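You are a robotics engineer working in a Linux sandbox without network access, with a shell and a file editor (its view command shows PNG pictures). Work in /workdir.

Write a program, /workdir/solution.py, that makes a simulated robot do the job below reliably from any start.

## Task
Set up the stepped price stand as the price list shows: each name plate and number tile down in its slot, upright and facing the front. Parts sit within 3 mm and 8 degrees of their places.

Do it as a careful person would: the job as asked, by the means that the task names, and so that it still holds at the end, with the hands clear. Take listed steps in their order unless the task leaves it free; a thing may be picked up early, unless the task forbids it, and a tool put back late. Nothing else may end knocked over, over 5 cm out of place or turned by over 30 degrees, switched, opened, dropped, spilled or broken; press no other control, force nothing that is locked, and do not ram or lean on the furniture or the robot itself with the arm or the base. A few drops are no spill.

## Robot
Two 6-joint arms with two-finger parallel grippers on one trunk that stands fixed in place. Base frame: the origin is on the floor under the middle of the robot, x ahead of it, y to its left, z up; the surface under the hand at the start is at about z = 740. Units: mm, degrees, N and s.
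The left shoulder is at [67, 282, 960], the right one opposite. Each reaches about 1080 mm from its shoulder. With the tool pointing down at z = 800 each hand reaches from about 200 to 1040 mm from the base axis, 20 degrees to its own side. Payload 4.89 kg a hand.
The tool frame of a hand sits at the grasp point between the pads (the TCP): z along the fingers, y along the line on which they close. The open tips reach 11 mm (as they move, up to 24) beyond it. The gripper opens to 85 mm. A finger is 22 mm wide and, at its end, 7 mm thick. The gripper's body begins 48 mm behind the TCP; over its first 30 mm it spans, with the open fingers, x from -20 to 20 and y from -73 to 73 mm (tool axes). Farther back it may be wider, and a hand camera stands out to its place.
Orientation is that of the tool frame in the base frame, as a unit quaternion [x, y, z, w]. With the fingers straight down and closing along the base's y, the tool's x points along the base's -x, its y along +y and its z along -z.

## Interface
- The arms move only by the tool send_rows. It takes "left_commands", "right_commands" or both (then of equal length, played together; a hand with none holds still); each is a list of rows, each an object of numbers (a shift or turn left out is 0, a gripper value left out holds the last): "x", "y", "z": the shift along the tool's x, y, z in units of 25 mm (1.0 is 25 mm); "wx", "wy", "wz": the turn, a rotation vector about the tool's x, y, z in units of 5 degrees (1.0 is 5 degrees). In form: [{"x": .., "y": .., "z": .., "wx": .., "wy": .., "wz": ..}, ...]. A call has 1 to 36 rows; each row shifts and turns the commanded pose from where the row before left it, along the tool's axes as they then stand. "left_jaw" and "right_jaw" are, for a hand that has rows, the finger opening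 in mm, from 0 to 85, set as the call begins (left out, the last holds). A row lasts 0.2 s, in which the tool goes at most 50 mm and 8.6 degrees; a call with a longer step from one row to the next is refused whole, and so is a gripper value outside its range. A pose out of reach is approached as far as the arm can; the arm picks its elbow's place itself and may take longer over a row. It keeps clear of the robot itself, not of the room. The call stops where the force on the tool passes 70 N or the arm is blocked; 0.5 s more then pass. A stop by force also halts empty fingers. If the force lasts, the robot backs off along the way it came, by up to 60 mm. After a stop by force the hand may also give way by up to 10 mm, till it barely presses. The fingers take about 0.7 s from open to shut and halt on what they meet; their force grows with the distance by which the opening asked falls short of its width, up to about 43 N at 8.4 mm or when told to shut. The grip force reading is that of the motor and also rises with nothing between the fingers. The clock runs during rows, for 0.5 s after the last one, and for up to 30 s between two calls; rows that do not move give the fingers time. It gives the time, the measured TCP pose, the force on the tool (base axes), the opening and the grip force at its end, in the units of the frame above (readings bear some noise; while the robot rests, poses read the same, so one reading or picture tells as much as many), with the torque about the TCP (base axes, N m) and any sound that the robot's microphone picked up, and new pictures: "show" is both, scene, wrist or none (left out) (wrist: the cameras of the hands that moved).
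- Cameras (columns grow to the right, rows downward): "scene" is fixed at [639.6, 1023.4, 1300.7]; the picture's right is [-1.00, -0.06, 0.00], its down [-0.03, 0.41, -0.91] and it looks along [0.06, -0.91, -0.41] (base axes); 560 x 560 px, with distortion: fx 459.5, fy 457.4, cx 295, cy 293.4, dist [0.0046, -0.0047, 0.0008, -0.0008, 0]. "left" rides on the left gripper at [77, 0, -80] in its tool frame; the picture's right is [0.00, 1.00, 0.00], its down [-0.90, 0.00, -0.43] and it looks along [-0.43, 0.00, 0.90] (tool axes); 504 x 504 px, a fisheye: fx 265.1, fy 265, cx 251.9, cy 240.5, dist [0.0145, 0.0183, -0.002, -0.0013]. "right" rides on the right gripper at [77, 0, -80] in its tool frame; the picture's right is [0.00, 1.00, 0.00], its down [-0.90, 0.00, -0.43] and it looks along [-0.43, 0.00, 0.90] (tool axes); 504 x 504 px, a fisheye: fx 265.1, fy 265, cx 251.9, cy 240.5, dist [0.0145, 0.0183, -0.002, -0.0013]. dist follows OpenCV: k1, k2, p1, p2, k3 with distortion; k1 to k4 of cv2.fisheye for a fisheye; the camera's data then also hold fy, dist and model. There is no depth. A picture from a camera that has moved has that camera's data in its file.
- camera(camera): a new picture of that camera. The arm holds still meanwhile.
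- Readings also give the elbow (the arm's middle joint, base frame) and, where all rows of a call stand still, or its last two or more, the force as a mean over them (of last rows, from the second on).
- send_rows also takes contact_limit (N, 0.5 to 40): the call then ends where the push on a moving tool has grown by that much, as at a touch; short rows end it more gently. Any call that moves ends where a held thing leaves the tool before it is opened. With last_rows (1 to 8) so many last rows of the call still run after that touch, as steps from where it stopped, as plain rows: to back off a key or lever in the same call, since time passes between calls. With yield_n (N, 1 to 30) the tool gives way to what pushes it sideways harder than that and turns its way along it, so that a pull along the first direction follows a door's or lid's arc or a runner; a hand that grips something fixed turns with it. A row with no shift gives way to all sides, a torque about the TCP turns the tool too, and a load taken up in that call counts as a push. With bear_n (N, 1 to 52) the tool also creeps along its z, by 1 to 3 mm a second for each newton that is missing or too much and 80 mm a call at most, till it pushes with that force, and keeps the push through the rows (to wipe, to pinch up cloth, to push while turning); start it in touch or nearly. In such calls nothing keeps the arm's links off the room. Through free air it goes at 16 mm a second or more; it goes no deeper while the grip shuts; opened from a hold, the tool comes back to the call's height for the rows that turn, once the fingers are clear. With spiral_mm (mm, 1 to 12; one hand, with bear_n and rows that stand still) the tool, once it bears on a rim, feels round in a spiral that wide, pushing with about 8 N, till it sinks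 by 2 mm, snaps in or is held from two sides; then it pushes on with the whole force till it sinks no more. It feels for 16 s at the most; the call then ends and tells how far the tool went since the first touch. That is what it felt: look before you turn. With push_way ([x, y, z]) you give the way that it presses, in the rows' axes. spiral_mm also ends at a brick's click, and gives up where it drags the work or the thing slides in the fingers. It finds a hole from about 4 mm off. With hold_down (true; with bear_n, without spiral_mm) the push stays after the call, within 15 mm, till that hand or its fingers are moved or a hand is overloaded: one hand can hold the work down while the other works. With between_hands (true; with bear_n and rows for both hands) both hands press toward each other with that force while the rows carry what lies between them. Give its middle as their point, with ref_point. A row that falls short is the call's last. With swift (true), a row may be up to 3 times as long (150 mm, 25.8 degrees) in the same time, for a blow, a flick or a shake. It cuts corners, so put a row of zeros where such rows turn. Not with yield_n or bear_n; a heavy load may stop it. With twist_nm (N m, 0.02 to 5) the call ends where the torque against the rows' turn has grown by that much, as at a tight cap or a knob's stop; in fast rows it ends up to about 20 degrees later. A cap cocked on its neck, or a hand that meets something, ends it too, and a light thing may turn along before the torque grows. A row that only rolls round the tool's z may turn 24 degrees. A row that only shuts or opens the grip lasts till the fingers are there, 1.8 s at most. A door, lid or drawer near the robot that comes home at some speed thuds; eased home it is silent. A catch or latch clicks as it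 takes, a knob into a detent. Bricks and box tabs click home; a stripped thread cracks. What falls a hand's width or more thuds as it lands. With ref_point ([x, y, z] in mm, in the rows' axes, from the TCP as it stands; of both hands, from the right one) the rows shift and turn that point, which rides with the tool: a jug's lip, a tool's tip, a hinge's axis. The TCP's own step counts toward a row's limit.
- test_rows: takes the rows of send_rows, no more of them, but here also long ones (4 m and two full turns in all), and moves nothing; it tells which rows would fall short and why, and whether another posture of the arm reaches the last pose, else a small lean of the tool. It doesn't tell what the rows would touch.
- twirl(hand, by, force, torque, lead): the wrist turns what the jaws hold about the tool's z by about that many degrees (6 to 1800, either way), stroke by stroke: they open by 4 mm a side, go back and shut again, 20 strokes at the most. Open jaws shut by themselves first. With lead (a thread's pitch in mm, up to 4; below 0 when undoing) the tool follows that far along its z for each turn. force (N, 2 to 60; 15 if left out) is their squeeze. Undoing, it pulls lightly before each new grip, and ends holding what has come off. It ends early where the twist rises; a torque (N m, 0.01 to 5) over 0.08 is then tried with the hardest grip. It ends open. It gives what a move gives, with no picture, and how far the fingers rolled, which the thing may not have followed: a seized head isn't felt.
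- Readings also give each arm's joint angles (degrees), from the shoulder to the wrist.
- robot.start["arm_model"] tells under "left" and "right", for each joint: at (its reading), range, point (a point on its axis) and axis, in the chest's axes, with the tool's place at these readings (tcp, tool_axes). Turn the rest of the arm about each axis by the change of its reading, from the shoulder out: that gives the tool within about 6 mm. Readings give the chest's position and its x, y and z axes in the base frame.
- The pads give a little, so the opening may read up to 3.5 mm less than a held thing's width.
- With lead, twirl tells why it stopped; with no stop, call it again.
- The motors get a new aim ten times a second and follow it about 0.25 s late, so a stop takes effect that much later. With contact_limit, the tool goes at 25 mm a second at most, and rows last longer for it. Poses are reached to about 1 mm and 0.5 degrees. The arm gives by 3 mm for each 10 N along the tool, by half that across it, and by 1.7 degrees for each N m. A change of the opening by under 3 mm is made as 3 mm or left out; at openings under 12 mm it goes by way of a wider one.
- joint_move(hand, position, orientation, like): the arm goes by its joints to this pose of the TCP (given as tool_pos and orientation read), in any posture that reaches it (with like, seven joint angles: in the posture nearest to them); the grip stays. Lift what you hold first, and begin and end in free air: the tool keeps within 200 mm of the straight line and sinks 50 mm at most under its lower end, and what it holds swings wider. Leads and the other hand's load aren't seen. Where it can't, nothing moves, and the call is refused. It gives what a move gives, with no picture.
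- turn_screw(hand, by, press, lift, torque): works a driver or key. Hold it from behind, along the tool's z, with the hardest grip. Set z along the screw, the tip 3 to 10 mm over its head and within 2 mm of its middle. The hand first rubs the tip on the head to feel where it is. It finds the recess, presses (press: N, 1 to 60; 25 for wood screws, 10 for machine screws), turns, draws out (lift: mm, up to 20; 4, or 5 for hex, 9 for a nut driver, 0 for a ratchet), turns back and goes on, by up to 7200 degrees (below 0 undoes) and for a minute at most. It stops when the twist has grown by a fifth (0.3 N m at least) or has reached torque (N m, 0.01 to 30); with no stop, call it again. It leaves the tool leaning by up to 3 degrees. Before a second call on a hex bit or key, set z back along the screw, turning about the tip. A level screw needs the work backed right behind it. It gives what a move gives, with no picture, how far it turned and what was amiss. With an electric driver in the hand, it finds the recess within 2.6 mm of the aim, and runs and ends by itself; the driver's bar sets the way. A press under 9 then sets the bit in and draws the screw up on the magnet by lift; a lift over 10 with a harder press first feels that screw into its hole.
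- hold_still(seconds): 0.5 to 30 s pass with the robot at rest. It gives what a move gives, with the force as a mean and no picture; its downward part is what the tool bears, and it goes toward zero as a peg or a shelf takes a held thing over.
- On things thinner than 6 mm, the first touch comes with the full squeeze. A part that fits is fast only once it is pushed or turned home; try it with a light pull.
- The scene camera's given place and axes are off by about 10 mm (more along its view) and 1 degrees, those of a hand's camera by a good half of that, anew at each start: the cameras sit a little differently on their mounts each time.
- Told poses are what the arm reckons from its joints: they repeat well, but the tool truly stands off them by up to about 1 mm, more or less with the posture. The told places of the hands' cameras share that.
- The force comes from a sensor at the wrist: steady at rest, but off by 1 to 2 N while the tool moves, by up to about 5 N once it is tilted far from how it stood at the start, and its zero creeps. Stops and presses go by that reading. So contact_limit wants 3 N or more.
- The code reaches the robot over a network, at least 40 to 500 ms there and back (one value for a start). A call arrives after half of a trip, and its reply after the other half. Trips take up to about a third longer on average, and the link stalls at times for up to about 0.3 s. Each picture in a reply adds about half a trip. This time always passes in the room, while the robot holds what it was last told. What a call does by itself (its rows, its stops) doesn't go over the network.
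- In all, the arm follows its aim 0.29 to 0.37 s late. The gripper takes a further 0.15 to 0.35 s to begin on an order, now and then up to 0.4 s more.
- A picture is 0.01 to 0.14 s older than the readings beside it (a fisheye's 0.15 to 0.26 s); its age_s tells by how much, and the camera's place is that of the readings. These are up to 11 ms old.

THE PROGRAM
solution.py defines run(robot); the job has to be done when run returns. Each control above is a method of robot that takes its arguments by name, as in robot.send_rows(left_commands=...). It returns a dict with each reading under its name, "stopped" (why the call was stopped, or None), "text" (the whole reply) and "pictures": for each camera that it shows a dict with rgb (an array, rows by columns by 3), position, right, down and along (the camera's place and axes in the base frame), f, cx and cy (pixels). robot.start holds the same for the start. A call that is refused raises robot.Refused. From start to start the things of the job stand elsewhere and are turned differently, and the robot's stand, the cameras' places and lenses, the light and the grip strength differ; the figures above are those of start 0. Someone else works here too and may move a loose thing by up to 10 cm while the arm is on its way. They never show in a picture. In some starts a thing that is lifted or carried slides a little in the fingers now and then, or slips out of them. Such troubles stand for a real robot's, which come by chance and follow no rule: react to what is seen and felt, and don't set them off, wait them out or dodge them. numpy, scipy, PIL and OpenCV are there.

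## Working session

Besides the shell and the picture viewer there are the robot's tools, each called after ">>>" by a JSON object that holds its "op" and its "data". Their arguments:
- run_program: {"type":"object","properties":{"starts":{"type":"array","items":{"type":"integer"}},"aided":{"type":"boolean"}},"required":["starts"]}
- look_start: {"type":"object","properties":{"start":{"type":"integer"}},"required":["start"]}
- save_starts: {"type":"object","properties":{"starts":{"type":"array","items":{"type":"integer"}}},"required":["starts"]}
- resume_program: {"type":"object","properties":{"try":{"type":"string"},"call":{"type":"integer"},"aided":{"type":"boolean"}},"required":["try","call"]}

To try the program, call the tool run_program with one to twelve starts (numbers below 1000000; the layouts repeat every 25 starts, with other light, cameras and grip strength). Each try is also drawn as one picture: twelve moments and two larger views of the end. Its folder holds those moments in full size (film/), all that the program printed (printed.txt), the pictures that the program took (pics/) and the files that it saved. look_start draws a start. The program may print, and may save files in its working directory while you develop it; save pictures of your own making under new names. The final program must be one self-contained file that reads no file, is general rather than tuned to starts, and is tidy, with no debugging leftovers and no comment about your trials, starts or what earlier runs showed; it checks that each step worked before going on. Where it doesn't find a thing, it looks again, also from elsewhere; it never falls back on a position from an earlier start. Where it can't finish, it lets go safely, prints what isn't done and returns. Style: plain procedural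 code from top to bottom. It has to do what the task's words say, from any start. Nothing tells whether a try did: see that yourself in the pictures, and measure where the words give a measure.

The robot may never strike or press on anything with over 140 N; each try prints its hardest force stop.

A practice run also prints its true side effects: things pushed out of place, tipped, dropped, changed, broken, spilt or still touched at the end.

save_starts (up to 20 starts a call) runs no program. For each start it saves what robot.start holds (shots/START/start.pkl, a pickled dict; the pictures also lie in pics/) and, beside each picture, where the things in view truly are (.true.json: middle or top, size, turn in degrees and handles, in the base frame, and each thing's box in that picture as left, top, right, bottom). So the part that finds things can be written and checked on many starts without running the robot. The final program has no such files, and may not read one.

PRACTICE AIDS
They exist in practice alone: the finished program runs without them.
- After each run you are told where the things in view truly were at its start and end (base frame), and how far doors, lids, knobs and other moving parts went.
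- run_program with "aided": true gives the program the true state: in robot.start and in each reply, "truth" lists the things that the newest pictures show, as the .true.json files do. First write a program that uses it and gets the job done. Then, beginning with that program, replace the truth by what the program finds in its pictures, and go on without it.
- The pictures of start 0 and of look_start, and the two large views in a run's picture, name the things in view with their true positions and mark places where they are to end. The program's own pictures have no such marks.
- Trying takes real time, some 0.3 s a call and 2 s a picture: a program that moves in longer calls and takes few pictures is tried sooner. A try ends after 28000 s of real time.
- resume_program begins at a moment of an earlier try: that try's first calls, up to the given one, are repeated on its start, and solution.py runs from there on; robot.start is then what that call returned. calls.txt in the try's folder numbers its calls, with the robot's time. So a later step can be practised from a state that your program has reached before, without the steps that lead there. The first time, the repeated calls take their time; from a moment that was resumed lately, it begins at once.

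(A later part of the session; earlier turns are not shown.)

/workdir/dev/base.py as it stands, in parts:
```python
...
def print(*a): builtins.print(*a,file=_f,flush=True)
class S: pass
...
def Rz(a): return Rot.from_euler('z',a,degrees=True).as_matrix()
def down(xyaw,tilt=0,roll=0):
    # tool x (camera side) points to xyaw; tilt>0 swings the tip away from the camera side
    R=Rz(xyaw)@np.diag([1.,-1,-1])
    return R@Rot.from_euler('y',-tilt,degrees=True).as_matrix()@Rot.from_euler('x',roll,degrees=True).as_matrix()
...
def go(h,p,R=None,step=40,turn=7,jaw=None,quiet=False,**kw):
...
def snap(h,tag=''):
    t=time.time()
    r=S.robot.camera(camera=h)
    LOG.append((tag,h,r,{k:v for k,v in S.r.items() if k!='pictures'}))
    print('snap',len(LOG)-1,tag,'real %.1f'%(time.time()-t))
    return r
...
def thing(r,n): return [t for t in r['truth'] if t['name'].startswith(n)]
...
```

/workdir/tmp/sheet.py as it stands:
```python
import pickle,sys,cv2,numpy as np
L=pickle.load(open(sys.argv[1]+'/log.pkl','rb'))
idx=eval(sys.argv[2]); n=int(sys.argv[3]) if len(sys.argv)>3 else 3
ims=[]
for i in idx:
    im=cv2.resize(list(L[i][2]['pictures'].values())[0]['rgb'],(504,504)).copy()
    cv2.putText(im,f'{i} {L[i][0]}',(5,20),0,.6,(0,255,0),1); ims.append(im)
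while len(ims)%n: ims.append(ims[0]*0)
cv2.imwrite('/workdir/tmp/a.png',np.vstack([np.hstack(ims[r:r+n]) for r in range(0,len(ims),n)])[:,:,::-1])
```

>>> {"op": "run_program", "data": {"starts": [31,42,46,49,18,23,51,56,67,71,74,21], "aided": true}}

```text
start 31: the program ran to its end; ended at 369 s after 196 calls; force stops 0; side effects: none; picture: runs/007_start31/film.png
truly, at the start (base frame, mm): stepped price stand middle [453.0, 567.0, 809.0], turned -90.0 degrees; kilo name plate middle [349.0, 806.0, 772.0], turned -90.0 degrees; number six tile middle [547.0, 322.0, 772.0], turned -92.0 degrees; number four tile middle [454.0, 220.0, 772.0], turned -92.0 degrees; number nine tile middle [542.0, 164.0, 772.0], turned -92.0 degrees; number zero tile middle [367.0, 329.0, 772.0], turned -92.0 degrees; takeaway name plate middle [529.0, 940.0, 772.0], turned -90.0 degrees; number one tile middle [362.0, 170.0, 772.0], turned -92.0 degrees; number nine tile middle [540.0, 111.0, 772.0], turned -92.0 degrees; number five tile middle [452.0, 167.0, 772.0], turned -92.0 degrees; number zero tile middle [366.0, 276.0, 772.0], turned -92.0 degrees; burger name plate middle [439.0, 806.0, 772.0], turned -90.0 degrees; number one tile middle [360.0, 117.0, 772.0], turned -92.0 degrees; number three tile middle [456.0, 273.0, 772.0], turned -92.0 degrees; number eight tile middle [544.0, 217.0, 772.0], turned -92.0 degrees; number zero tile middle [364.0, 223.0, 772.0], turned -92.0 degrees
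truly, at the end (base frame, mm): stepped price stand middle [453.0, 567.0, 809.0], turned -90.0 degrees; kilo name plate middle [511.0, 651.0, 874.0], turned -90.0 degrees; number six tile middle [511.0, 563.0, 874.0], turned -90.0 degrees; number four tile middle [511.0, 526.0, 874.0], turned -90.0 degrees; number nine tile middle [511.0, 477.0, 874.0], turned -90.0 degrees; number zero tile middle [511.0, 441.0, 874.0], turned -90.0 degrees; takeaway name plate middle [466.0, 652.0, 842.0], turned -90.0 degrees; number one tile middle [466.0, 561.0, 842.0], turned -90.0 degrees; number nine tile middle [466.0, 526.0, 842.0], turned -90.0 degrees; number five tile middle [466.0, 478.0, 842.0], turned -90.0 degrees; number zero tile middle [466.0, 442.0, 842.0], turned -90.0 degrees; burger name plate middle [420.0, 651.0, 810.0], turned -90.0 degrees; number one tile middle [421.0, 561.0, 810.0], turned -90.0 degrees; number three tile middle [421.0, 525.0, 810.0], turned -90.0 degrees; number eight tile middle [421.0, 478.0, 810.0], turned -90.0 degrees; number zero tile middle [421.0, 441.0, 810.0], turned -90.0 degrees

start 42: the program ran to its end; ended at 405 s after 196 calls; force stops 0; side effects: none; picture: runs/007_start42/film.png
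truly, at the start (base frame, mm): stepped price stand middle [528.0, 559.0, 809.0], turned -94.0 degrees; kilo name plate middle [325.0, 832.0, 772.0], turned -92.0 degrees; number six tile middle [511.0, 343.0, 772.0], turned -85.0 degrees; number four tile middle [430.0, 230.0, 772.0], turned -85.0 degrees; number nine tile middle [524.0, 185.0, 772.0], turned -85.0 degrees; number zero tile middle [331.0, 328.0, 772.0], turned -85.0 degrees; takeaway name plate middle [510.0, 959.0, 772.0], turned -92.0 degrees; number one tile middle [345.0, 169.0, 772.0], turned -85.0 degrees; number nine tile middle [529.0, 132.0, 772.0], turned -85.0 degrees; number five tile middle [435.0, 177.0, 772.0], turned -85.0 degrees; number zero tile middle [336.0, 275.0, 772.0], turned -85.0 degrees; burger name plate middle [415.0, 828.0, 772.0], turned -92.0 degrees; number one tile middle [349.0, 116.0, 772.0], turned -85.0 degrees; number three tile middle [425.0, 283.0, 772.0], turned -85.0 degrees; number eight tile middle [520.0, 237.0, 772.0], turned -85.0 degrees; number zero tile middle [340.0, 222.0, 772.0], turned -85.0 degrees
truly, at the end (base frame, mm): stepped price stand middle [528.0, 559.0, 809.0], turned -94.0 degrees; kilo name plate middle [592.0, 639.0, 874.0], turned -94.0 degrees; number six tile middle [586.0, 549.0, 874.0], turned -94.0 degrees; number four tile middle [583.0, 514.0, 874.0], turned -94.0 degrees; number nine tile middle [580.0, 466.0, 874.0], turned -94.0 degrees; number zero tile middle [577.0, 430.0, 874.0], turned -94.0 degrees; takeaway name plate middle [547.0, 642.0, 842.0], turned -94.0 degrees; number one tile middle [541.0, 553.0, 842.0], turned -94.0 degrees; number nine tile middle [538.0, 517.0, 842.0], turned -94.0 degrees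; number five tile middle [535.0, 469.0, 842.0], turned -94.0 degrees; number zero tile middle [532.0, 433.0, 842.0], turned -94.0 degrees; burger name plate middle [502.0, 646.0, 810.0], turned -94.0 degrees; number one tile middle [496.0, 557.0, 810.0], turned -94.0 degrees; number three tile middle [493.0, 520.0, 810.0], turned -94.0 degrees; number eight tile middle [490.0, 472.0, 810.0], turned -94.0 degrees; number zero tile middle [487.0, 436.0, 810.0], turned -94.0 degrees

start 46: the program ran to its end; ended at 331 s after 196 calls; force stops 0; side effects: none; picture: runs/007_start46/film.png
truly, at the start (base frame, mm): stepped price stand middle [517.0, 533.0, 809.0], turned -90.0 degrees; kilo name plate middle [356.0, 800.0, 772.0], turned -86.0 degrees; number six tile middle [519.0, 324.0, 772.0], turned -90.0 degrees; number four tile middle [429.0, 219.0, 772.0], turned -90.0 degrees; number nine tile middle [519.0, 165.0, 772.0], turned -90.0 degrees; number zero tile middle [339.0, 325.0, 772.0], turned -90.0 degrees; takeaway name plate middle [525.0, 948.0, 772.0], turned -86.0 degrees; number one tile middle [339.0, 166.0, 772.0], turned -90.0 degrees; number nine tile middle [519.0, 112.0, 772.0], turned -90.0 degrees; number five tile middle [429.0, 166.0, 772.0], turned -90.0 degrees; number zero tile middle [339.0, 272.0, 772.0], turned -90.0 degrees; burger name plate middle [446.0, 807.0, 772.0], turned -86.0 degrees; number one tile middle [339.0, 113.0, 772.0], turned -90.0 degrees; number three tile middle [429.0, 272.0, 772.0], turned -90.0 degrees; number eight tile middle [519.0, 218.0, 772.0], turned -90.0 degrees; number zero tile middle [339.0, 219.0, 772.0], turned -90.0 degrees
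truly, at the end (base frame, mm): stepped price stand middle [517.0, 533.0, 809.0], turned -90.0 degrees; kilo name plate middle [574.0, 618.0, 874.0], turned -90.0 degrees; number six tile middle [575.0, 528.0, 874.0], turned -90.0 degrees; number four tile middle [575.0, 492.0, 874.0], turned -90.0 degrees; number nine tile middle [575.0, 444.0, 874.0], turned -90.0 degrees; number zero tile middle [576.0, 409.0, 874.0], turned -90.0 degrees; takeaway name plate middle [529.0, 618.0, 842.0], turned -90.0 degrees; number one tile middle [530.0, 528.0, 842.0], turned -90.0 degrees; number nine tile middle [530.0, 492.0, 842.0], turned -90.0 degrees; number five tile middle [530.0, 444.0, 842.0], turned -90.0 degrees; number zero tile middle [530.0, 408.0, 842.0], turned -90.0 degrees; burger name plate middle [484.0, 618.0, 810.0], turned -90.0 degrees; number one tile middle [485.0, 527.0, 810.0], turned -90.0 degrees; number three tile middle [485.0, 491.0, 810.0], turned -90.0 degrees; number eight tile middle [485.0, 444.0, 810.0], turned -90.0 degrees; number zero tile middle [485.0, 407.0, 810.0], turned -90.0 degrees

start 49: the program ran to its end; ended at 336 s after 191 calls; force stops 0; side effects: none; picture: runs/007_start49/film.png
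truly, at the start (base frame, mm): stepped price stand middle [461.0, 550.0, 809.0], turned -94.0 degrees; kilo name plate middle [357.0, 823.0, 772.0], turned -96.0 degrees; number six tile middle [528.0, 342.0, 772.0], turned -88.0 degrees; number four tile middle [441.0, 234.0, 772.0], turned -88.0 degrees; number nine tile middle [532.0, 183.0, 772.0], turned -88.0 degrees; number zero tile middle [348.0, 337.0, 772.0], turned -88.0 degrees; takeaway name plate middle [549.0, 938.0, 772.0], turned -96.0 degrees; number one tile middle [353.0, 178.0, 772.0], turned -88.0 degrees; number nine tile middle [534.0, 130.0, 772.0], turned -88.0 degrees; number five tile middle [443.0, 181.0, 772.0], turned -88.0 degrees; number zero tile middle [350.0, 284.0, 772.0], turned -88.0 degrees; burger name plate middle [446.0, 814.0, 772.0], turned -96.0 degrees; number one tile middle [354.0, 125.0, 772.0], turned -88.0 degrees; number three tile middle [440.0, 287.0, 772.0], turned -88.0 degrees; number eight tile middle [531.0, 236.0, 772.0], turned -88.0 degrees; number zero tile middle [351.0, 231.0, 772.0], turned -88.0 degrees
truly, at the end (base frame, mm): stepped price stand middle [461.0, 550.0, 809.0], turned -94.0 degrees; kilo name plate middle [525.0, 631.0, 874.0], turned -94.0 degrees; number six tile middle [518.0, 541.0, 874.0], turned -94.0 degrees; number four tile middle [516.0, 505.0, 874.0], turned -94.0 degrees; number nine tile middle [513.0, 457.0, 874.0], turned -94.0 degrees; number zero tile middle [510.0, 421.0, 874.0], turned -94.0 degrees; takeaway name plate middle [480.0, 635.0, 842.0], turned -94.0 degrees; number one tile middle [474.0, 544.0, 842.0], turned -94.0 degrees; number nine tile middle [471.0, 508.0, 842.0], turned -94.0 degrees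; number five tile middle [468.0, 460.0, 842.0], turned -94.0 degrees; number zero tile middle [465.0, 424.0, 842.0], turned -94.0 degrees; number one tile middle [429.0, 547.0, 810.0], turned -94.0 degrees; number three tile middle [426.0, 511.0, 810.0], turned -94.0 degrees; number eight tile middle [423.0, 463.0, 810.0], turned -94.0 degrees; number zero tile middle [421.0, 428.0, 810.0], turned -94.0 degrees; number seven tile middle [529.0, 289.0, 772.0], turned -89.0 degrees

start 18: the program ran to its end; ended at 340 s after 196 calls; force stops 0; side effects: none; picture: runs/007_start18/film.png
truly, at the start (base frame, mm): stepped price stand middle [576.0, 520.0, 809.0], turned -165.0 degrees; kilo name plate middle [395.0, 767.0, 772.0], turned -96.0 degrees; number six tile middle [587.0, 298.0, 772.0], turned -82.0 degrees; number four tile middle [512.0, 181.0, 772.0], turned -82.0 degrees; number nine tile middle [609.0, 141.0, 772.0], turned -82.0 degrees; number zero tile middle [409.0, 273.0, 772.0], turned -82.0 degrees; takeaway name plate middle [587.0, 881.0, 772.0], turned -96.0 degrees; number one tile middle [431.0, 116.0, 772.0], turned -82.0 degrees; number nine tile middle [616.0, 88.0, 772.0], turned -82.0 degrees; number five tile middle [520.0, 128.0, 772.0], turned -82.0 degrees; number zero tile middle [416.0, 221.0, 772.0], turned -82.0 degrees; burger name plate middle [484.0, 757.0, 772.0], turned -96.0 degrees; number one tile middle [438.0, 63.0, 772.0], turned -82.0 degrees; number three tile middle [505.0, 233.0, 772.0], turned -82.0 degrees; number eight tile middle [602.0, 193.0, 772.0], turned -82.0 degrees; number zero tile middle [423.0, 168.0, 772.0], turned -82.0 degrees
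truly, at the end (base frame, mm): stepped price stand middle [576.0, 520.0, 809.0], turned -165.0 degrees; kilo name plate middle [673.0, 486.0, 874.0], turned -165.0 degrees; number six tile middle [586.0, 463.0, 874.0], turned -165.0 degrees; number four tile middle [551.0, 453.0, 874.0], turned -165.0 degrees; number nine tile middle [504.0, 441.0, 874.0], turned -165.0 degrees; number zero tile middle [470.0, 432.0, 874.0], turned -165.0 degrees; takeaway name plate middle [661.0, 530.0, 842.0], turned -165.0 degrees; number nine tile middle [540.0, 497.0, 842.0], turned -165.0 degrees; number five tile middle [493.0, 484.0, 842.0], turned -165.0 degrees; number zero tile middle [459.0, 475.0, 842.0], turned -165.0 degrees; burger name plate middle [649.0, 573.0, 810.0], turned -165.0 degrees; number one tile middle [562.0, 550.0, 810.0], turned -165.0 degrees; number three tile middle [528.0, 540.0, 810.0], turned -165.0 degrees; number eight tile middle [481.0, 528.0, 810.0], turned -165.0 degrees; number zero tile middle [446.0, 519.0, 810.0], turned -165.0 degrees; croquette name plate middle [498.0, 891.0, 772.0], turned -96.0 degrees

start 23: the program ran to its end; ended at 380 s after 188 calls; force stops 0; side effects: none; picture: runs/007_start23/film.png
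truly, at the start (base frame, mm): stepped price stand middle [477.0, 565.0, 809.0], turned -170.0 degrees; kilo name plate middle [321.0, 793.0, 772.0], turned -91.0 degrees; number six tile middle [546.0, 330.0, 772.0], turned -89.0 degrees; number four tile middle [457.0, 222.0, 772.0], turned -89.0 degrees; number nine tile middle [548.0, 171.0, 772.0], turned -89.0 degrees; number zero tile middle [366.0, 327.0, 772.0], turned -89.0 degrees; takeaway name plate middle [503.0, 925.0, 772.0], turned -91.0 degrees; number one tile middle [368.0, 168.0, 772.0], turned -89.0 degrees; number nine tile middle [549.0, 118.0, 772.0], turned -89.0 degrees; number five tile middle [458.0, 169.0, 772.0], turned -89.0 degrees; number zero tile middle [367.0, 274.0, 772.0], turned -89.0 degrees; burger name plate middle [411.0, 792.0, 772.0], turned -91.0 degrees; number one tile middle [369.0, 115.0, 772.0], turned -89.0 degrees; number three tile middle [457.0, 275.0, 772.0], turned -89.0 degrees; number eight tile middle [547.0, 224.0, 772.0], turned -89.0 degrees; number zero tile middle [367.0, 221.0, 772.0], turned -89.0 degrees
truly, at the end (base frame, mm): stepped price stand middle [477.0, 565.0, 809.0], turned -170.0 degrees; kilo name plate middle [570.0, 523.0, 874.0], turned -170.0 degrees; number six tile middle [482.0, 507.0, 874.0], turned -170.0 degrees; number four tile middle [447.0, 501.0, 874.0], turned -170.0 degrees; number nine tile middle [459.0, 294.0, 773.0], turned -93.0 degrees; number zero tile middle [364.0, 486.0, 874.0], turned -170.0 degrees; takeaway name plate middle [503.0, 925.0, 772.0], turned -90.0 degrees; number nine tile middle [438.0, 545.0, 842.0], turned -170.0 degrees; number five tile middle [391.0, 537.0, 842.0], turned -170.0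 degrees; number zero tile middle [355.0, 530.0, 842.0], turned -170.0 degrees; burger name plate middle [554.0, 611.0, 810.0], turned -170.0 degrees; number one tile middle [466.0, 596.0, 810.0], turned -170.0 degrees; number three tile middle [430.0, 589.0, 810.0], turned -170.0 degrees; number eight tile middle [383.0, 580.0, 810.0], turned -170.0 degrees; number zero tile middle [348.0, 574.0, 810.0], turned -170.0 degrees; croquette name plate middle [413.0, 926.0, 772.0], turned -91.0 degrees

start 51: the program ran to its end; ended at 351 s after 194 calls; force stops 0; side effects: none; picture: runs/007_start51/film.png
truly, at the start (base frame, mm): stepped price stand middle [572.0, 506.0, 809.0], turned -82.0 degrees; kilo name plate middle [402.0, 758.0, 772.0], turned -87.0 degrees; number six tile middle [590.0, 293.0, 772.0], turned -87.0 degrees; number four tile middle [505.0, 183.0, 772.0], turned -87.0 degrees; number nine tile middle [598.0, 134.0, 772.0], turned -87.0 degrees; number zero tile middle [411.0, 285.0, 772.0], turned -87.0 degrees; takeaway name plate middle [574.0, 903.0, 772.0], turned -87.0 degrees; number one tile middle [418.0, 126.0, 772.0], turned -87.0 degrees; number nine tile middle [600.0, 81.0, 772.0], turned -87.0 degrees; number five tile middle [508.0, 130.0, 772.0], turned -87.0 degrees; number zero tile middle [413.0, 232.0, 772.0], turned -87.0 degrees; burger name plate middle [492.0, 764.0, 772.0], turned -87.0 degrees; number one tile middle [420.0, 73.0, 772.0], turned -87.0 degrees; number three tile middle [503.0, 236.0, 772.0], turned -87.0 degrees; number eight tile middle [595.0, 187.0, 772.0], turned -87.0 degrees; number zero tile middle [415.0, 179.0, 772.0], turned -87.0 degrees
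truly, at the end (base frame, mm): stepped price stand middle [572.0, 506.0, 809.0], turned -82.0 degrees; kilo name plate middle [618.0, 599.0, 874.0], turned -82.0 degrees; number six tile middle [630.0, 509.0, 874.0], turned -82.0 degrees; number four tile middle [533.0, 247.0, 784.0], turned -85.0 degrees; number nine tile middle [642.0, 425.0, 874.0], turned -82.0 degrees; number zero tile middle [646.0, 390.0, 874.0], turned -82.0 degrees; takeaway name plate middle [573.0, 593.0, 842.0], turned -82.0 degrees; number one tile middle [585.0, 502.0, 842.0], turned -82.0 degrees; number nine tile middle [590.0, 467.0, 842.0], turned -82.0 degrees; number five tile middle [597.0, 419.0, 842.0], turned -82.0 degrees; number zero tile middle [602.0, 383.0, 842.0], turned -82.0 degrees; burger name plate middle [528.0, 585.0, 810.0], turned -82.0 degrees; number one tile middle [541.0, 496.0, 810.0], turned -82.0 degrees; number three tile middle [545.0, 460.0, 810.0], turned -82.0 degrees; number eight tile middle [553.0, 413.0, 810.0], turned -82.0 degrees; number zero tile middle [557.0, 378.0, 810.0], turned -82.0 degrees

start 56: the program ran to its end; ended at 348 s after 196 calls; force stops 0; side effects: none; picture: runs/007_start56/film.png
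truly, at the start (base frame, mm): stepped price stand middle [453.0, 567.0, 809.0], turned -90.0 degrees; kilo name plate middle [349.0, 806.0, 772.0], turned -90.0 degrees; number six tile middle [547.0, 322.0, 772.0], turned -92.0 degrees; number four tile middle [454.0, 220.0, 772.0], turned -92.0 degrees; number nine tile middle [542.0, 164.0, 772.0], turned -92.0 degrees; number zero tile middle [367.0, 329.0, 772.0], turned -92.0 degrees; takeaway name plate middle [529.0, 940.0, 772.0], turned -90.0 degrees; number one tile middle [362.0, 170.0, 772.0], turned -92.0 degrees; number nine tile middle [540.0, 111.0, 772.0], turned -92.0 degrees; number five tile middle [452.0, 167.0, 772.0], turned -92.0 degrees; number zero tile middle [366.0, 276.0, 772.0], turned -92.0 degrees; burger name plate middle [439.0, 806.0, 772.0], turned -90.0 degrees; number one tile middle [360.0, 117.0, 772.0], turned -92.0 degrees; number three tile middle [456.0, 273.0, 772.0], turned -92.0 degrees; number eight tile middle [544.0, 217.0, 772.0], turned -92.0 degrees; number zero tile middle [364.0, 223.0, 772.0], turned -92.0 degrees
truly, at the end (base frame, mm): stepped price stand middle [453.0, 567.0, 809.0], turned -90.0 degrees; kilo name plate middle [511.0, 651.0, 874.0], turned -90.0 degrees; number six tile middle [510.0, 561.0, 874.0], turned -90.0 degrees; number four tile middle [511.0, 525.0, 874.0], turned -90.0 degrees; number nine tile middle [511.0, 477.0, 874.0], turned -90.0 degrees; number zero tile middle [511.0, 441.0, 874.0], turned -90.0 degrees; takeaway name plate middle [465.0, 652.0, 842.0], turned -90.0 degrees; number one tile middle [465.0, 561.0, 842.0], turned -90.0 degrees; number nine tile middle [466.0, 526.0, 842.0], turned -90.0 degrees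; number five tile middle [466.0, 478.0, 842.0], turned -90.0 degrees; number zero tile middle [466.0, 441.0, 842.0], turned -90.0 degrees; burger name plate middle [421.0, 652.0, 810.0], turned -90.0 degrees; number one tile middle [421.0, 561.0, 810.0], turned -90.0 degrees; number three tile middle [421.0, 525.0, 810.0], turned -90.0 degrees; number eight tile middle [421.0, 478.0, 810.0], turned -90.0 degrees; number zero tile middle [421.0, 441.0, 810.0], turned -90.0 degrees

start 67: the program ran to its end; ended at 322 s after 196 calls; force stops 0; side effects: none; picture: runs/007_start67/film.png
truly, at the start (base frame, mm): stepped price stand middle [528.0, 559.0, 809.0], turned -94.0 degrees; kilo name plate middle [325.0, 832.0, 772.0], turned -92.0 degrees; number six tile middle [511.0, 343.0, 772.0], turned -85.0 degrees; number four tile middle [430.0, 230.0, 772.0], turned -85.0 degrees; number nine tile middle [524.0, 185.0, 772.0], turned -85.0 degrees; number zero tile middle [331.0, 328.0, 772.0], turned -85.0 degrees; takeaway name plate middle [510.0, 959.0, 772.0], turned -92.0 degrees; number one tile middle [345.0, 169.0, 772.0], turned -85.0 degrees; number nine tile middle [529.0, 132.0, 772.0], turned -85.0 degrees; number five tile middle [435.0, 177.0, 772.0], turned -85.0 degrees; number zero tile middle [336.0, 275.0, 772.0], turned -85.0 degrees; burger name plate middle [415.0, 828.0, 772.0], turned -92.0 degrees; number one tile middle [349.0, 116.0, 772.0], turned -85.0 degrees; number three tile middle [425.0, 283.0, 772.0], turned -85.0 degrees; number eight tile middle [520.0, 237.0, 772.0], turned -85.0 degrees; number zero tile middle [340.0, 222.0, 772.0], turned -85.0 degrees
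truly, at the end (base frame, mm): stepped price stand middle [528.0, 559.0, 809.0], turned -94.0 degrees; kilo name plate middle [592.0, 639.0, 874.0], turned -94.0 degrees; number six tile middle [586.0, 549.0, 874.0], turned -94.0 degrees; number four tile middle [583.0, 514.0, 874.0], turned -94.0 degrees; number nine tile middle [579.0, 466.0, 874.0], turned -94.0 degrees; number zero tile middle [577.0, 430.0, 874.0], turned -94.0 degrees; takeaway name plate middle [547.0, 643.0, 842.0], turned -94.0 degrees; number one tile middle [541.0, 553.0, 842.0], turned -94.0 degrees; number nine tile middle [538.0, 517.0, 842.0], turned -94.0 degrees; number five tile middle [535.0, 469.0, 842.0], turned -94.0 degrees; number zero tile middle [533.0, 434.0, 842.0], turned -94.0 degrees; burger name plate middle [502.0, 646.0, 810.0], turned -94.0 degrees; number one tile middle [495.0, 557.0, 810.0], turned -94.0 degrees; number three tile middle [493.0, 520.0, 810.0], turned -94.0 degrees; number eight tile middle [490.0, 473.0, 810.0], turned -94.0 degrees; number zero tile middle [487.0, 436.0, 810.0], turned -94.0 degrees

start 71: the program ran to its end; ended at 458 s after 199 calls; force stops 2, the hardest at 86 N; side effects: none; picture: runs/007_start71/film.png
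truly, at the start (base frame, mm): stepped price stand middle [517.0, 533.0, 809.0], turned -90.0 degrees; kilo name plate middle [356.0, 800.0, 772.0], turned -86.0 degrees; number six tile middle [519.0, 324.0, 772.0], turned -90.0 degrees; number four tile middle [429.0, 219.0, 772.0], turned -90.0 degrees; number nine tile middle [519.0, 165.0, 772.0], turned -90.0 degrees; number zero tile middle [339.0, 325.0, 772.0], turned -90.0 degrees; takeaway name plate middle [525.0, 948.0, 772.0], turned -86.0 degrees; number one tile middle [339.0, 166.0, 772.0], turned -90.0 degrees; number nine tile middle [519.0, 112.0, 772.0], turned -90.0 degrees; number five tile middle [429.0, 166.0, 772.0], turned -90.0 degrees; number zero tile middle [339.0, 272.0, 772.0], turned -90.0 degrees; burger name plate middle [446.0, 807.0, 772.0], turned -86.0 degrees; number one tile middle [339.0, 113.0, 772.0], turned -90.0 degrees; number three tile middle [429.0, 272.0, 772.0], turned -90.0 degrees; number eight tile middle [519.0, 218.0, 772.0], turned -90.0 degrees; number zero tile middle [339.0, 219.0, 772.0], turned -90.0 degrees
truly, at the end (base frame, mm): stepped price stand middle [520.0, 677.0, 809.0], turned -87.0 degrees; kilo name plate middle [574.0, 764.0, 874.0], turned -87.0 degrees; number six tile middle [578.0, 674.0, 874.0], turned -87.0 degrees; number four tile middle [580.0, 638.0, 874.0], turned -87.0 degrees; number nine tile middle [583.0, 591.0, 874.0], turned -87.0 degrees; number zero tile middle [584.0, 555.0, 874.0], turned -87.0 degrees; takeaway name plate middle [530.0, 763.0, 842.0], turned -87.0 degrees; number one tile middle [533.0, 680.0, 847.0], turned -87.0 degrees; number nine tile middle [491.0, 1010.0, 761.0], turned 172.0 degrees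; number five tile middle [535.0, 644.0, 847.0], turned -87.0 degrees; number zero tile middle [535.0, 624.0, 872.0], turned -87.0 degrees; burger name plate middle [484.0, 759.0, 810.0], turned -87.0 degrees; number one tile middle [489.0, 670.0, 810.0], turned -87.0 degrees; number three tile middle [490.0, 634.0, 810.0], turned -87.0 degrees; number eight tile middle [492.0, 586.0, 810.0], turned -87.0 degrees; number zero tile middle [494.0, 550.0, 810.0], turned -87.0 degrees

start 74: the program ran to its end; ended at 379 s after 197 calls; force stops 0; side effects: none; picture: runs/007_start74/film.png
truly, at the start (base frame, mm): stepped price stand middle [461.0, 550.0, 809.0], turned -94.0 degrees; kilo name plate middle [357.0, 823.0, 772.0], turned -96.0 degrees; number six tile middle [528.0, 342.0, 772.0], turned -88.0 degrees; number four tile middle [441.0, 234.0, 772.0], turned -88.0 degrees; number nine tile middle [532.0, 183.0, 772.0], turned -88.0 degrees; number zero tile middle [348.0, 337.0, 772.0], turned -88.0 degrees; takeaway name plate middle [549.0, 938.0, 772.0], turned -96.0 degrees; number one tile middle [353.0, 178.0, 772.0], turned -88.0 degrees; number nine tile middle [534.0, 130.0, 772.0], turned -88.0 degrees; number five tile middle [443.0, 181.0, 772.0], turned -88.0 degrees; number zero tile middle [350.0, 284.0, 772.0], turned -88.0 degrees; burger name plate middle [446.0, 814.0, 772.0], turned -96.0 degrees; number one tile middle [354.0, 125.0, 772.0], turned -88.0 degrees; number three tile middle [440.0, 287.0, 772.0], turned -88.0 degrees; number eight tile middle [531.0, 236.0, 772.0], turned -88.0 degrees; number zero tile middle [351.0, 231.0, 772.0], turned -88.0 degrees
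truly, at the end (base frame, mm): stepped price stand middle [461.0, 550.0, 809.0], turned -94.0 degrees; kilo name plate middle [525.0, 630.0, 874.0], turned -94.0 degrees; number six tile middle [518.0, 541.0, 874.0], turned -94.0 degrees; number four tile middle [516.0, 505.0, 874.0], turned -94.0 degrees; number nine tile middle [513.0, 457.0, 874.0], turned -94.0 degrees; number zero tile middle [511.0, 421.0, 874.0], turned -94.0 degrees; takeaway name plate middle [480.0, 635.0, 842.0], turned -94.0 degrees; number nine tile middle [484.0, 879.0, 761.0], turned -121.0 degrees; burger name plate middle [435.0, 637.0, 810.0], turned -94.0 degrees; number one tile middle [429.0, 547.0, 810.0], turned -94.0 degrees; number three tile middle [426.0, 511.0, 810.0], turned -94.0 degrees; number eight tile middle [423.0, 464.0, 810.0], turned -94.0 degrees; number zero tile middle [421.0, 428.0, 810.0], turned -94.0 degrees; number seven tile middle [528.0, 289.0, 772.0], turned -89.0 degrees; number two tile middle [437.0, 339.0, 772.0], turned -89.0 degrees; number five tile middle [442.0, 128.0, 772.0], turned -88.0 degrees

start 21: the program ran to its end; ended at 344 s after 196 calls; force stops 0; side effects: none; picture: runs/007_start21/film.png
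truly, at the start (base frame, mm): stepped price stand middle [517.0, 533.0, 809.0], turned -90.0 degrees; kilo name plate middle [356.0, 800.0, 772.0], turned -86.0 degrees; number six tile middle [519.0, 324.0, 772.0], turned -90.0 degrees; number four tile middle [429.0, 219.0, 772.0], turned -90.0 degrees; number nine tile middle [519.0, 165.0, 772.0], turned -90.0 degrees; number zero tile middle [339.0, 325.0, 772.0], turned -90.0 degrees; takeaway name plate middle [525.0, 948.0, 772.0], turned -86.0 degrees; number one tile middle [339.0, 166.0, 772.0], turned -90.0 degrees; number nine tile middle [519.0, 112.0, 772.0], turned -90.0 degrees; number five tile middle [429.0, 166.0, 772.0], turned -90.0 degrees; number zero tile middle [339.0, 272.0, 772.0], turned -90.0 degrees; burger name plate middle [446.0, 807.0, 772.0], turned -86.0 degrees; number one tile middle [339.0, 113.0, 772.0], turned -90.0 degrees; number three tile middle [429.0, 272.0, 772.0], turned -90.0 degrees; number eight tile middle [519.0, 218.0, 772.0], turned -90.0 degrees; number zero tile middle [339.0, 219.0, 772.0], turned -90.0 degrees
truly, at the end (base frame, mm): stepped price stand middle [517.0, 533.0, 809.0], turned -90.0 degrees; kilo name plate middle [574.0, 618.0, 874.0], turned -90.0 degrees; number six tile middle [574.0, 529.0, 874.0], turned -90.0 degrees; number four tile middle [575.0, 492.0, 874.0], turned -90.0 degrees; number nine tile middle [575.0, 444.0, 874.0], turned -90.0 degrees; number zero tile middle [575.0, 408.0, 874.0], turned -90.0 degrees; takeaway name plate middle [529.0, 618.0, 842.0], turned -90.0 degrees; number one tile middle [530.0, 528.0, 842.0], turned -90.0 degrees; number nine tile middle [530.0, 492.0, 842.0], turned -90.0 degrees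; number five tile middle [530.0, 444.0, 842.0], turned -90.0 degrees; number zero tile middle [530.0, 408.0, 842.0], turned -90.0 degrees; burger name plate middle [485.0, 617.0, 810.0], turned -90.0 degrees; number one tile middle [485.0, 527.0, 810.0], turned -90.0 degrees; number three tile middle [485.0, 491.0, 810.0], turned -90.0 degrees; number eight tile middle [485.0, 444.0, 810.0], turned -90.0 degrees; number zero tile middle [485.0, 408.0, 810.0], turned -90.0 degrees
```

```bash
cd /workdir; cat > tmp/t3.py <<'E'
import glob,re
for d in sorted(glob.glob('runs/007*')):
    print('==',d)
    for l in open(d+'/log.txt'):
        if 'spiral' in l: print('  spiral',l.split(']')[-2][-22:]);continue
        m=re.findall(r'\((\[.*?\], \d+, [\d.]+)\)',l)
        if len(m)==3:
            a,b,c=[eval(x) for x in m]
            if abs(c[0][2]-a[0][2])>1.6 or abs(c[0][0]-a[0][0])>1.8 or c[1]>1 or ' 10. ]' not in l: print(l.strip()[:170])
        else: print(l.strip()[:220])
E
python3 tmp/t3.py | cut -c1-200 | uniq | head -130
```

```text
== runs/007_start18
== runs/007_start21
15 166.0 ([-0.3, 0.5, 18.8], 0, 6.0) ([-0.4, 0.6, 18.7], 0, 6.0) ([0.0, 0.2, 22.3], 0, 6.0) [  0.3   0.7 -16.3] end [ 0.   0.5 10. ] 0
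7 189.1 ([0.5, 0.3, 18.8], 0, 6.0) ([0.5, 0.5, 23.8], 1, 6.0) ([-0.0, 0.5, 23.0], 1, 6.0) [  0.2   0.2 -16. ] end [ 0.   0.5 10. ] 0
3 300.1 ([0.2, -0.1, 18.5], 0, 6.0) ([1.0, 0.0, 18.5], 0, 6.0) ([0.3, 0.9, 20.9], 1, 6.0) [  0.3   1.  -15.7] end [ 0.   0.5 10. ] 0
== runs/007_start23
STOP 40.8 stopped in row 4 (left hand): the held thing left the tool; the commanded pose is now the measured one [502.6, 925.6, 824.0] 0.0
LOST 6 {'name': 'takeaway name plate', 'centre': [503.0, 925.0, 772.0], 'size': [112.0, 6.0, 52.0], 'yaw': -90.0, 'tilt': 0, 'foot_top_z': [746.0, 798.0]}
12 93.2 ([-0.2, -0.2, 19.2], 0, 6.0) ([-0.8, -0.3, 19.2], 0, 6.0) ([-0.7, 0.1, 22.3], 0, 6.0) [ -0.3  -0.3 -15.7] end [-0.   0.4 10. ] 0
  spiral  [  1.8   1.2 -16.5
14 162.2 ([0.7, -0.1, 18.8], 0, 6.0) ([0.9, -0.2, 37.8], 6, 6.0) ([1.1, 0.5, 37.8], 6, 6.0) [ 0.4  0.2 -3.8] end [-0.3 -1.  10. ] 0
STOP 354.0 stopped in row 8 (left hand): the held thing left the tool; the commanded pose is now the measured one [450.1, 380.8, 979.5] 0.0
SOUND heard thud
LOST 4 {'name': 'number nine tile', 'centre': [459.0, 294.0, 773.0], 'size': [30.0, 6.0, 52.0], 'yaw': -120.0, 'tilt': 90, 'foot_top_z': [758.0, 788.0]}
== runs/007_start31
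== runs/007_start42
12 114.6 ([-0.5, 0.0, 18.7], 0, 6.0) ([-0.6, -0.2, 31.2], 3, 6.0) ([-0.9, 0.4, 30.9], 3, 6.0) [  0.3  -0.3 -14.9] end [ 0.3  1.3 10. ] 0
7 222.3 ([0.3, 0.0, 18.7], 0, 6.0) ([0.3, 0.4, 18.9], 0, 6.0) ([-0.4, 0.0, 22.3], 0, 6.0) [  0.1  -0.1 -15.8] end [ 0.4  0.4 10. ] 0
3 352.6 ([-0.6, -0.1, 18.4], 0, 6.0) ([-1.2, -0.1, 33.4], 2, 6.0) ([-0.8, 0.4, 33.3], 2, 6.0) [  0.    0.5 -15.2] end [ 0.   0.4 10. ] 0
== runs/007_start46
2 266.6 ([-0.3, -0.1, 18.9], 0, 6.0) ([-0.0, -0.0, 23.1], 1, 6.0) ([-0.0, 0.5, 23.1], 0, 6.0) [ -0.4   0.5 -16.1] end [ 0.   0.5 10. ] 0
4 310.9 ([-0.5, 0.0, 19.0], 0, 6.0) ([-0.2, 0.4, 18.8], 1, 6.0) ([-0.9, -0.3, 21.6], 0, 6.0) [  0.5   0.  -15.9] end [ 0.   0.5 10. ] 0
5 331.1 ([0.2, 0.1, 19.1], 0, 6.0) ([1.3, -0.8, 40.2], 5, 6.0) ([1.2, -0.1, 40.1], 5, 6.0) [  0.6   1.1 -14.5] end [ 1.   1.5 10. ] 0
== runs/007_start49
STOP 16.1 stopped in row 4 (left hand): the held thing left the tool; the commanded pose is now the measured one [445.1, 813.9, 979.1] 0.0
LOST 11 {'name': 'burger name plate', 'centre': [447.0, 815.0, 772.0], 'size': [112.0, 6.0, 52.0], 'yaw': -96.0, 'tilt': 0, 'foot_top_z': [746.0, 798.0]}
13 111.7 ([0.6, 0.5, 18.6], 0, 6.1) ([1.2, 0.5, 17.9], 0, 6.1) ([1.3, 0.2, 22.2], 1, 6.1) [  0.4   0.2 -15.9] end [-0.2  0.2 10. ] 0
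8 204.9 ([0.9, -0.3, 18.5], 0, 6.1) ([0.4, 0.2, 18.4], 0, 6.1) ([0.6, 0.3, 20.2], 0, 6.1) [  0.2   0.7 -15.9] end [-0.1  0.3 10. ] 0
== runs/007_start51
  spiral  [ -0.5   0.6 -16.4
14 147.8 ([-0.4, 1.1, 19.0], 0, 6.1) ([0.3, 0.5, 18.6], 0, 6.1) ([-0.4, 0.6, 21.1], 1, 6.1) [  0.4  -0.1 -15.8] end [ 0.2  0.1 10. ] 0
  spiral  [ -1.1   2.1 -16.1
15 177.4 ([0.1, 0.3, 19.2], 0, 6.1) ([0.0, 0.8, 19.1], 0, 6.1) ([0.5, 0.8, 22.3], 0, 6.1) [ 0.6  0.6 -3. ] end [-0.8  0.7 10. ] 0
STOP 305.8 stopped in row 5 (left hand): the held thing left the tool; the commanded pose is now the measured one [574.6, 341.2, 980.4] 0.0
SOUND heard thud
LOST 3 {'name': 'number four tile', 'centre': [533.0, 247.0, 784.0], 'size': [30.0, 6.0, 52.0], 'yaw': -85.0, 'tilt': 0, 'foot_top_z': [758.0, 810.0]}
4 329.1 ([0.1, 0.2, 19.6], 0, 6.1) ([0.8, 0.8, 36.4], 0, 6.1) ([1.5, 0.2, 36.5], 0, 6.1) [  0.4   0.2 -16.3] end [ 0.1 -0.4 10. ] 0
5 351.2 ([0.9, 0.4, 19.3], 0, 6.1) ([0.3, -0.1, 18.8], 1, 6.1) ([0.6, 0.7, 23.2], 0, 6.1) [ -0.4   0.8 -15.7] end [-0.9  0.2 10. ] 0
== runs/007_start56
== runs/007_start67
== runs/007_start71
list differs 16
  spiral  [ -0.5   1.5 -16.1
list differs 16
15 207.1 ([0.3, 0.0, 18.8], 0, 6.0) ([0.2, -0.7, 208.5], 0, 6.0) ([0.4, 0.1, 19.2], 0, 6.0) [  0.6   0.1 -16.3] end [ 0.  -0.5 60. ] 0
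MOVED 210.1 high 15 number zero tile [485.0, 407.0, 860.0] -90.0 [485.0, 407.0, 810.0] -90.0 0
list differs 16
SOUND heard thud
list differs 16
8 272.2 ([-0.3, 0.1, 18.8], 0, 6.0) ([-0.1, 0.4, 208.2], 0, 6.0) ([379.0, 11.2, 138.9], 0, 6.0) [  0.1  -0.2 -17.5] end [ -11.  -379.5  -60. ] 0
list differs 16
MOVED 287.1 up 7 number one tile [530.0, 528.0, 842.0] -90.0 [530.0, 535.0, 847.0] -90.0 37
MOVED 287.1 up 8 number nine tile [519.0, 112.0, 772.0] -90.0 [490.0, 927.0, 761.0] 174.0 90
list differs 16
STOP 296.8 stopped in row 21 (left hand): the force on the tool passed its limit at 86 N (the readings are from after the stop); the commanded pose is now the measured one [532.3, 642.7, 856.8] 6.0
  spiral  [  2.1 -77.9  50.5
list differs 16
9 309.1 ([-0.6, -0.5, 18.6], 0, 6.0) ([-0.2, 0.4, 18.9], 0, 6.0) ([277.2, 99.8, -51.9], 0, 6.0) [  2.4 -77.8  50.5] end [-101.  -277.5  129. ] 0
MOVED 312.0 high 0 stepped price stand [517.0, 533.0, 809.0] -90.0 [520.0, 626.0, 809.0] -88.0 0
MOVED 312.0 high 1 kilo name plate [574.0, 618.0, 874.0] -90.0 [575.0, 713.0, 874.0] -89.0 0
MOVED 312.0 high 6 takeaway name plate [529.0, 619.0, 842.0] -90.0 [531.0, 712.0, 842.0] -89.0 0
MOVED 312.0 high 7 number one tile [530.0, 535.0, 847.0] -90.0 [532.0, 629.0, 847.0] -89.0 34
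MOVED 312.0 high 8 number nine tile [490.0, 927.0, 761.0] 174.0 [493.0, 962.0, 761.0] 172.0 90
MOVED 312.0 high 9 number five tile [429.0, 166.0, 961.0] -90.0 [533.0, 593.0, 847.0] -89.0 34
MOVED 312.0 high 11 burger name plate [484.0, 617.0, 810.0] -90.0 [485.0, 709.0, 810.0] -88.0 0
MOVED 312.0 high 12 number one tile [485.0, 527.0, 810.0] -90.0 [488.0, 619.0, 810.0] -88.0 0
MOVED 312.0 high 13 number three tile [485.0, 492.0, 810.0] -90.0 [488.0, 584.0, 810.0] -88.0 0
MOVED 312.0 high 14 number eight tile [486.0, 444.0, 810.0] -90.0 [490.0, 535.0, 810.0] -88.0 0
MOVED 312.0 high 15 number zero tile [485.0, 407.0, 810.0] -90.0 [491.0, 499.0, 810.0] -88.0 0
list differs 16
STOP 332.7 stopped in row 18 (left hand): the force on the tool passed its limit at 86 N (the readings are from after the stop); the commanded pose is now the measured one [533.5, 664.0, 857.5] 6.0
  spiral  [  3.8 -56.9  47.3
list differs 16
10 345.6 ([0.5, 0.6, 18.8], 0, 6.0) ([0.3, 0.7, 18.9], 0, 6.0) ([221.3, 205.6, -48.7], 0, 6.0) [  4.2 -57.1  47.2] end [-198.4 -229.   129. ] 0
list differs 16
MOVED 363.8 above 0 stepped price stand [520.0, 626.0, 809.0] -88.0 [520.0, 677.0, 809.0] -87.0 0
MOVED 363.8 above 1 kilo name plate [575.0, 713.0, 874.0] -89.0 [574.0, 764.0, 874.0] -87.0 0
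MOVED 363.8 above 6 takeaway name plate [531.0, 712.0, 842.0] -89.0 [530.0, 763.0, 842.0] -87.0 0
MOVED 363.8 above 7 number one tile [532.0, 629.0, 847.0] -89.0 [532.0, 680.0, 847.0] -87.0 32
MOVED 363.8 above 8 number nine tile [493.0, 962.0, 761.0] 172.0 [491.0, 1010.0, 761.0] 172.0 90
MOVED 363.8 above 9 number five tile [533.0, 593.0, 847.0] -89.0 [535.0, 644.0, 847.0] -87.0 33
MOVED 363.8 above 10 number zero tile [339.0, 272.0, 961.0] -90.0 [535.0, 624.0, 872.0] -87.0 33
MOVED 363.8 above 11 burger name plate [485.0, 709.0, 810.0] -88.0 [484.0, 759.0, 810.0] -87.0 0
MOVED 363.8 above 12 number one tile [488.0, 619.0, 810.0] -88.0 [489.0, 670.0, 810.0] -87.0 0
MOVED 363.8 above 13 number three tile [488.0, 584.0, 810.0] -88.0 [490.0, 634.0, 810.0] -87.0 0
MOVED 363.8 above 14 number eight tile [490.0, 535.0, 810.0] -88.0 [492.0, 586.0, 810.0] -87.0 0
MOVED 363.8 above 15 number zero tile [491.0, 499.0, 810.0] -88.0 [494.0, 550.0, 810.0] -87.0 0
list differs 16
== runs/007_start74
11 28.8 ([-0.5, -0.6, 19.1], 0, 6.1) ([0.2, -0.2, 19.3], 0, 6.1) ([0.1, -0.2, 24.2], 0, 6.1) [ -0.2   0.4 -15.8] end [ 0.   0.5 10. ] 0
list differs 16
  spiral  [  1.1   0.9 -15.7
list differs 16
15 176.3 ([0.4, 0.1, 19.0], 0, 6.1) ([0.1, 0.1, 19.3], 0, 6.1) ([0.4, 0.0, 18.6], 0, 6.1) [ 1.   0.5 -1.6] end [-0.3 -0.  60. ] 0
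MOVED 178.7 high 15 number zero tile [420.0, 427.0, 860.0] -94.0 [421.0, 428.0, 810.0] -94.0 0
list differs 16
SOUND heard thud
MOVED 233.2 done 7 number one tile [474.0, 544.0, 842.0] -94.0 [474.0, 551.0, 847.0] -94.0 38
8 233.2 ([-0.8, 0.4, 19.1], 0, 6.1) ([0.3, -0.8, 208.0], 0, 6.1) ([372.1, -88.5, 140.0], 0, 6.1) [  0.4  -0.4 -17.6] end [ 12.9 371.3 -71. ] 90
list differs 16
SOUND heard thud
list differs 16
9 262.5 ([-0.8, -0.3, 18.7], 0, 6.1) ([-0.3, -0.5, 208.1], 0, 6.1) ([279.8, 6.8, 139.7], 0, 6.1) [  0.9   0.2 -17.1] end [ -25.7 -278.8  -60. ] 0
MOVED 264.6 high 9 number five tile [442.0, 181.0, 772.0] -89.0 [487.0, 722.0, 780.0] -105.0 15
list differs 16
10 287.5 ([0.3, -0.0, 19.0], 0, 6.1) ([1.2, -0.0, 208.4], 0, 6.1) ([147.8, 105.8, 138.9], 0, 6.1) [ -0.3   0.3 -18.3] end [-116.2 -139.9  -60. ] 0
MOVED 289.8 high 10 number zero tile [349.0, 284.0, 772.0] -89.0 [477.0, 594.0, 894.0] -94.0 0
list differs 16
5 378.9 ([0.1, 0.5, 18.8], 1, 6.1) ([0.3, -0.8, 208.0], 1, 6.1) ([-0.4, -0.3, 31.6], 3, 6.1) [  0.7   0.7 -15.6] end [ 0.9  0.2 10. ] 0
```

```bash
cd /workdir; cat > dev/e4.py <<'E'
def main(robot):
    st=thing(robot.start,'stepped')[0]; c=np.array(st['centre']);c[2]=740;Y=st['yaw'];A=Rz(Y)
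    t=thing(robot.start,'number four')[0];c2=np.array(t['centre']);c2[2]=740;Y2=t['yaw'];B=Rz(Y2)
    t=thing(robot.start,'burger')[0];Y3=t['yaw'];C=Rz(Y3);c3=np.array(t['centre'])-C@[67,0,32]
    def look(h,p,R,tag,**k):
        go(h,p,R,**k);S.r=robot.hold_still(seconds=.6);snap(h,tag)
    go('right',[360,-700,1150],down(135))
    h='left'
    go(h,c+A@[0,-60,320],down(Y-90))
    for loc,yaw,tilt in [((0,-40,220),-90,0),((40,0,190),0,0),((0,0,190),-180,0),((40,-60,160),-90,0)]: look(h,c+A@loc,down(Y+yaw,tilt),'stand')
    go(h,c+A@[0,-60,250],down(Y-90));go(h,c3+[0,0,250])
    for loc,yaw,tilt in [((0,0,220),-90,0),((0,0,160),0,0),((0,-50,120),-90,15),((30,0,200),-150,0)]: look(h,c3+C@loc,down(Y3+yaw,tilt),'plates')
    go(h,c3+[0,0,250],down(Y3-90));go(h,c2+[0,0,250])
    for loc,yaw,tilt in [((0,0,220),-90,0),((0,0,160),0,0),((0,-50,120),-90,15),((30,0,200),-180,0)]: look(h,c2+B@loc,down(Y2+yaw,tilt),'tiles')
    for loc,yaw,tilt in [((0,60,260),-90,30),((-100,60,240),-110,30),((80,80,240),-70,30),((0,150,330),-90,10)]: look(h,c2+B@loc,down(Y2+yaw,tilt),'list')
    go(h,[480,200,1150],down(180))
    go(h,[480,20,1150],down(90,64.5))
    for yaw,jaw in [(180,85),(180,0),(90,0),(90,30),(90,60),(90,85)]:
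        go('right',[480,-200,1060],down(yaw),jaw=jaw);S.r=robot.hold_still(seconds=1);snap(h,'hand')
E
cat dev/base.py dev/e4.py > solution.py
```

```text
(no output)
```

>>> {"op": "run_program", "data": {"starts": [21], "aided": true}}

```text
start 21: the program ran to its end; ended at 117 s after 74 calls; force stops 0; side effects: none; picture: runs/008_start21/film.png
truly, at the start (base frame, mm): stepped price stand middle [517.0, 533.0, 809.0], turned -90.0 degrees; kilo name plate middle [356.0, 800.0, 772.0], turned -86.0 degrees; number six tile middle [519.0, 324.0, 772.0], turned -90.0 degrees; number four tile middle [429.0, 219.0, 772.0], turned -90.0 degrees; number nine tile middle [519.0, 165.0, 772.0], turned -90.0 degrees; number zero tile middle [339.0, 325.0, 772.0], turned -90.0 degrees; takeaway name plate middle [525.0, 948.0, 772.0], turned -86.0 degrees; number one tile middle [339.0, 166.0, 772.0], turned -90.0 degrees; number nine tile middle [519.0, 112.0, 772.0], turned -90.0 degrees; number five tile middle [429.0, 166.0, 772.0], turned -90.0 degrees; number zero tile middle [339.0, 272.0, 772.0], turned -90.0 degrees; burger name plate middle [446.0, 807.0, 772.0], turned -86.0 degrees; number one tile middle [339.0, 113.0, 772.0], turned -90.0 degrees; number three tile middle [429.0, 272.0, 772.0], turned -90.0 degrees; number eight tile middle [519.0, 218.0, 772.0], turned -90.0 degrees; number zero tile middle [339.0, 219.0, 772.0], turned -90.0 degrees
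truly, at the end (base frame, mm): stepped price stand middle [517.0, 533.0, 809.0], turned -90.0 degrees; kilo name plate middle [356.0, 800.0, 772.0], turned -86.0 degrees; number six tile middle [519.0, 324.0, 772.0], turned -90.0 degrees; number four tile middle [429.0, 219.0, 772.0], turned -90.0 degrees; number nine tile middle [519.0, 165.0, 772.0], turned -90.0 degrees; number zero tile middle [339.0, 325.0, 772.0], turned -90.0 degrees; takeaway name plate middle [525.0, 948.0, 772.0], turned -86.0 degrees; number one tile middle [339.0, 166.0, 772.0], turned -90.0 degrees; number nine tile middle [519.0, 112.0, 772.0], turned -90.0 degrees; number five tile middle [429.0, 166.0, 772.0], turned -90.0 degrees; number zero tile middle [339.0, 272.0, 772.0], turned -90.0 degrees; burger name plate middle [446.0, 807.0, 772.0], turned -86.0 degrees; number one tile middle [339.0, 113.0, 772.0], turned -90.0 degrees; number three tile middle [429.0, 272.0, 772.0], turned -90.0 degrees; number eight tile middle [519.0, 218.0, 772.0], turned -90.0 degrees; number zero tile middle [339.0, 219.0, 772.0], turned -90.0 degrees
```

```bash
cd /workdir; python3 tmp/sheet.py runs/008_start21 "[4,8,10,12,15,16,17,18,21]"; grep -v None runs/008_start21/log.txt | grep -v snap | cut -c1-250
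```

```text
(no output)
```

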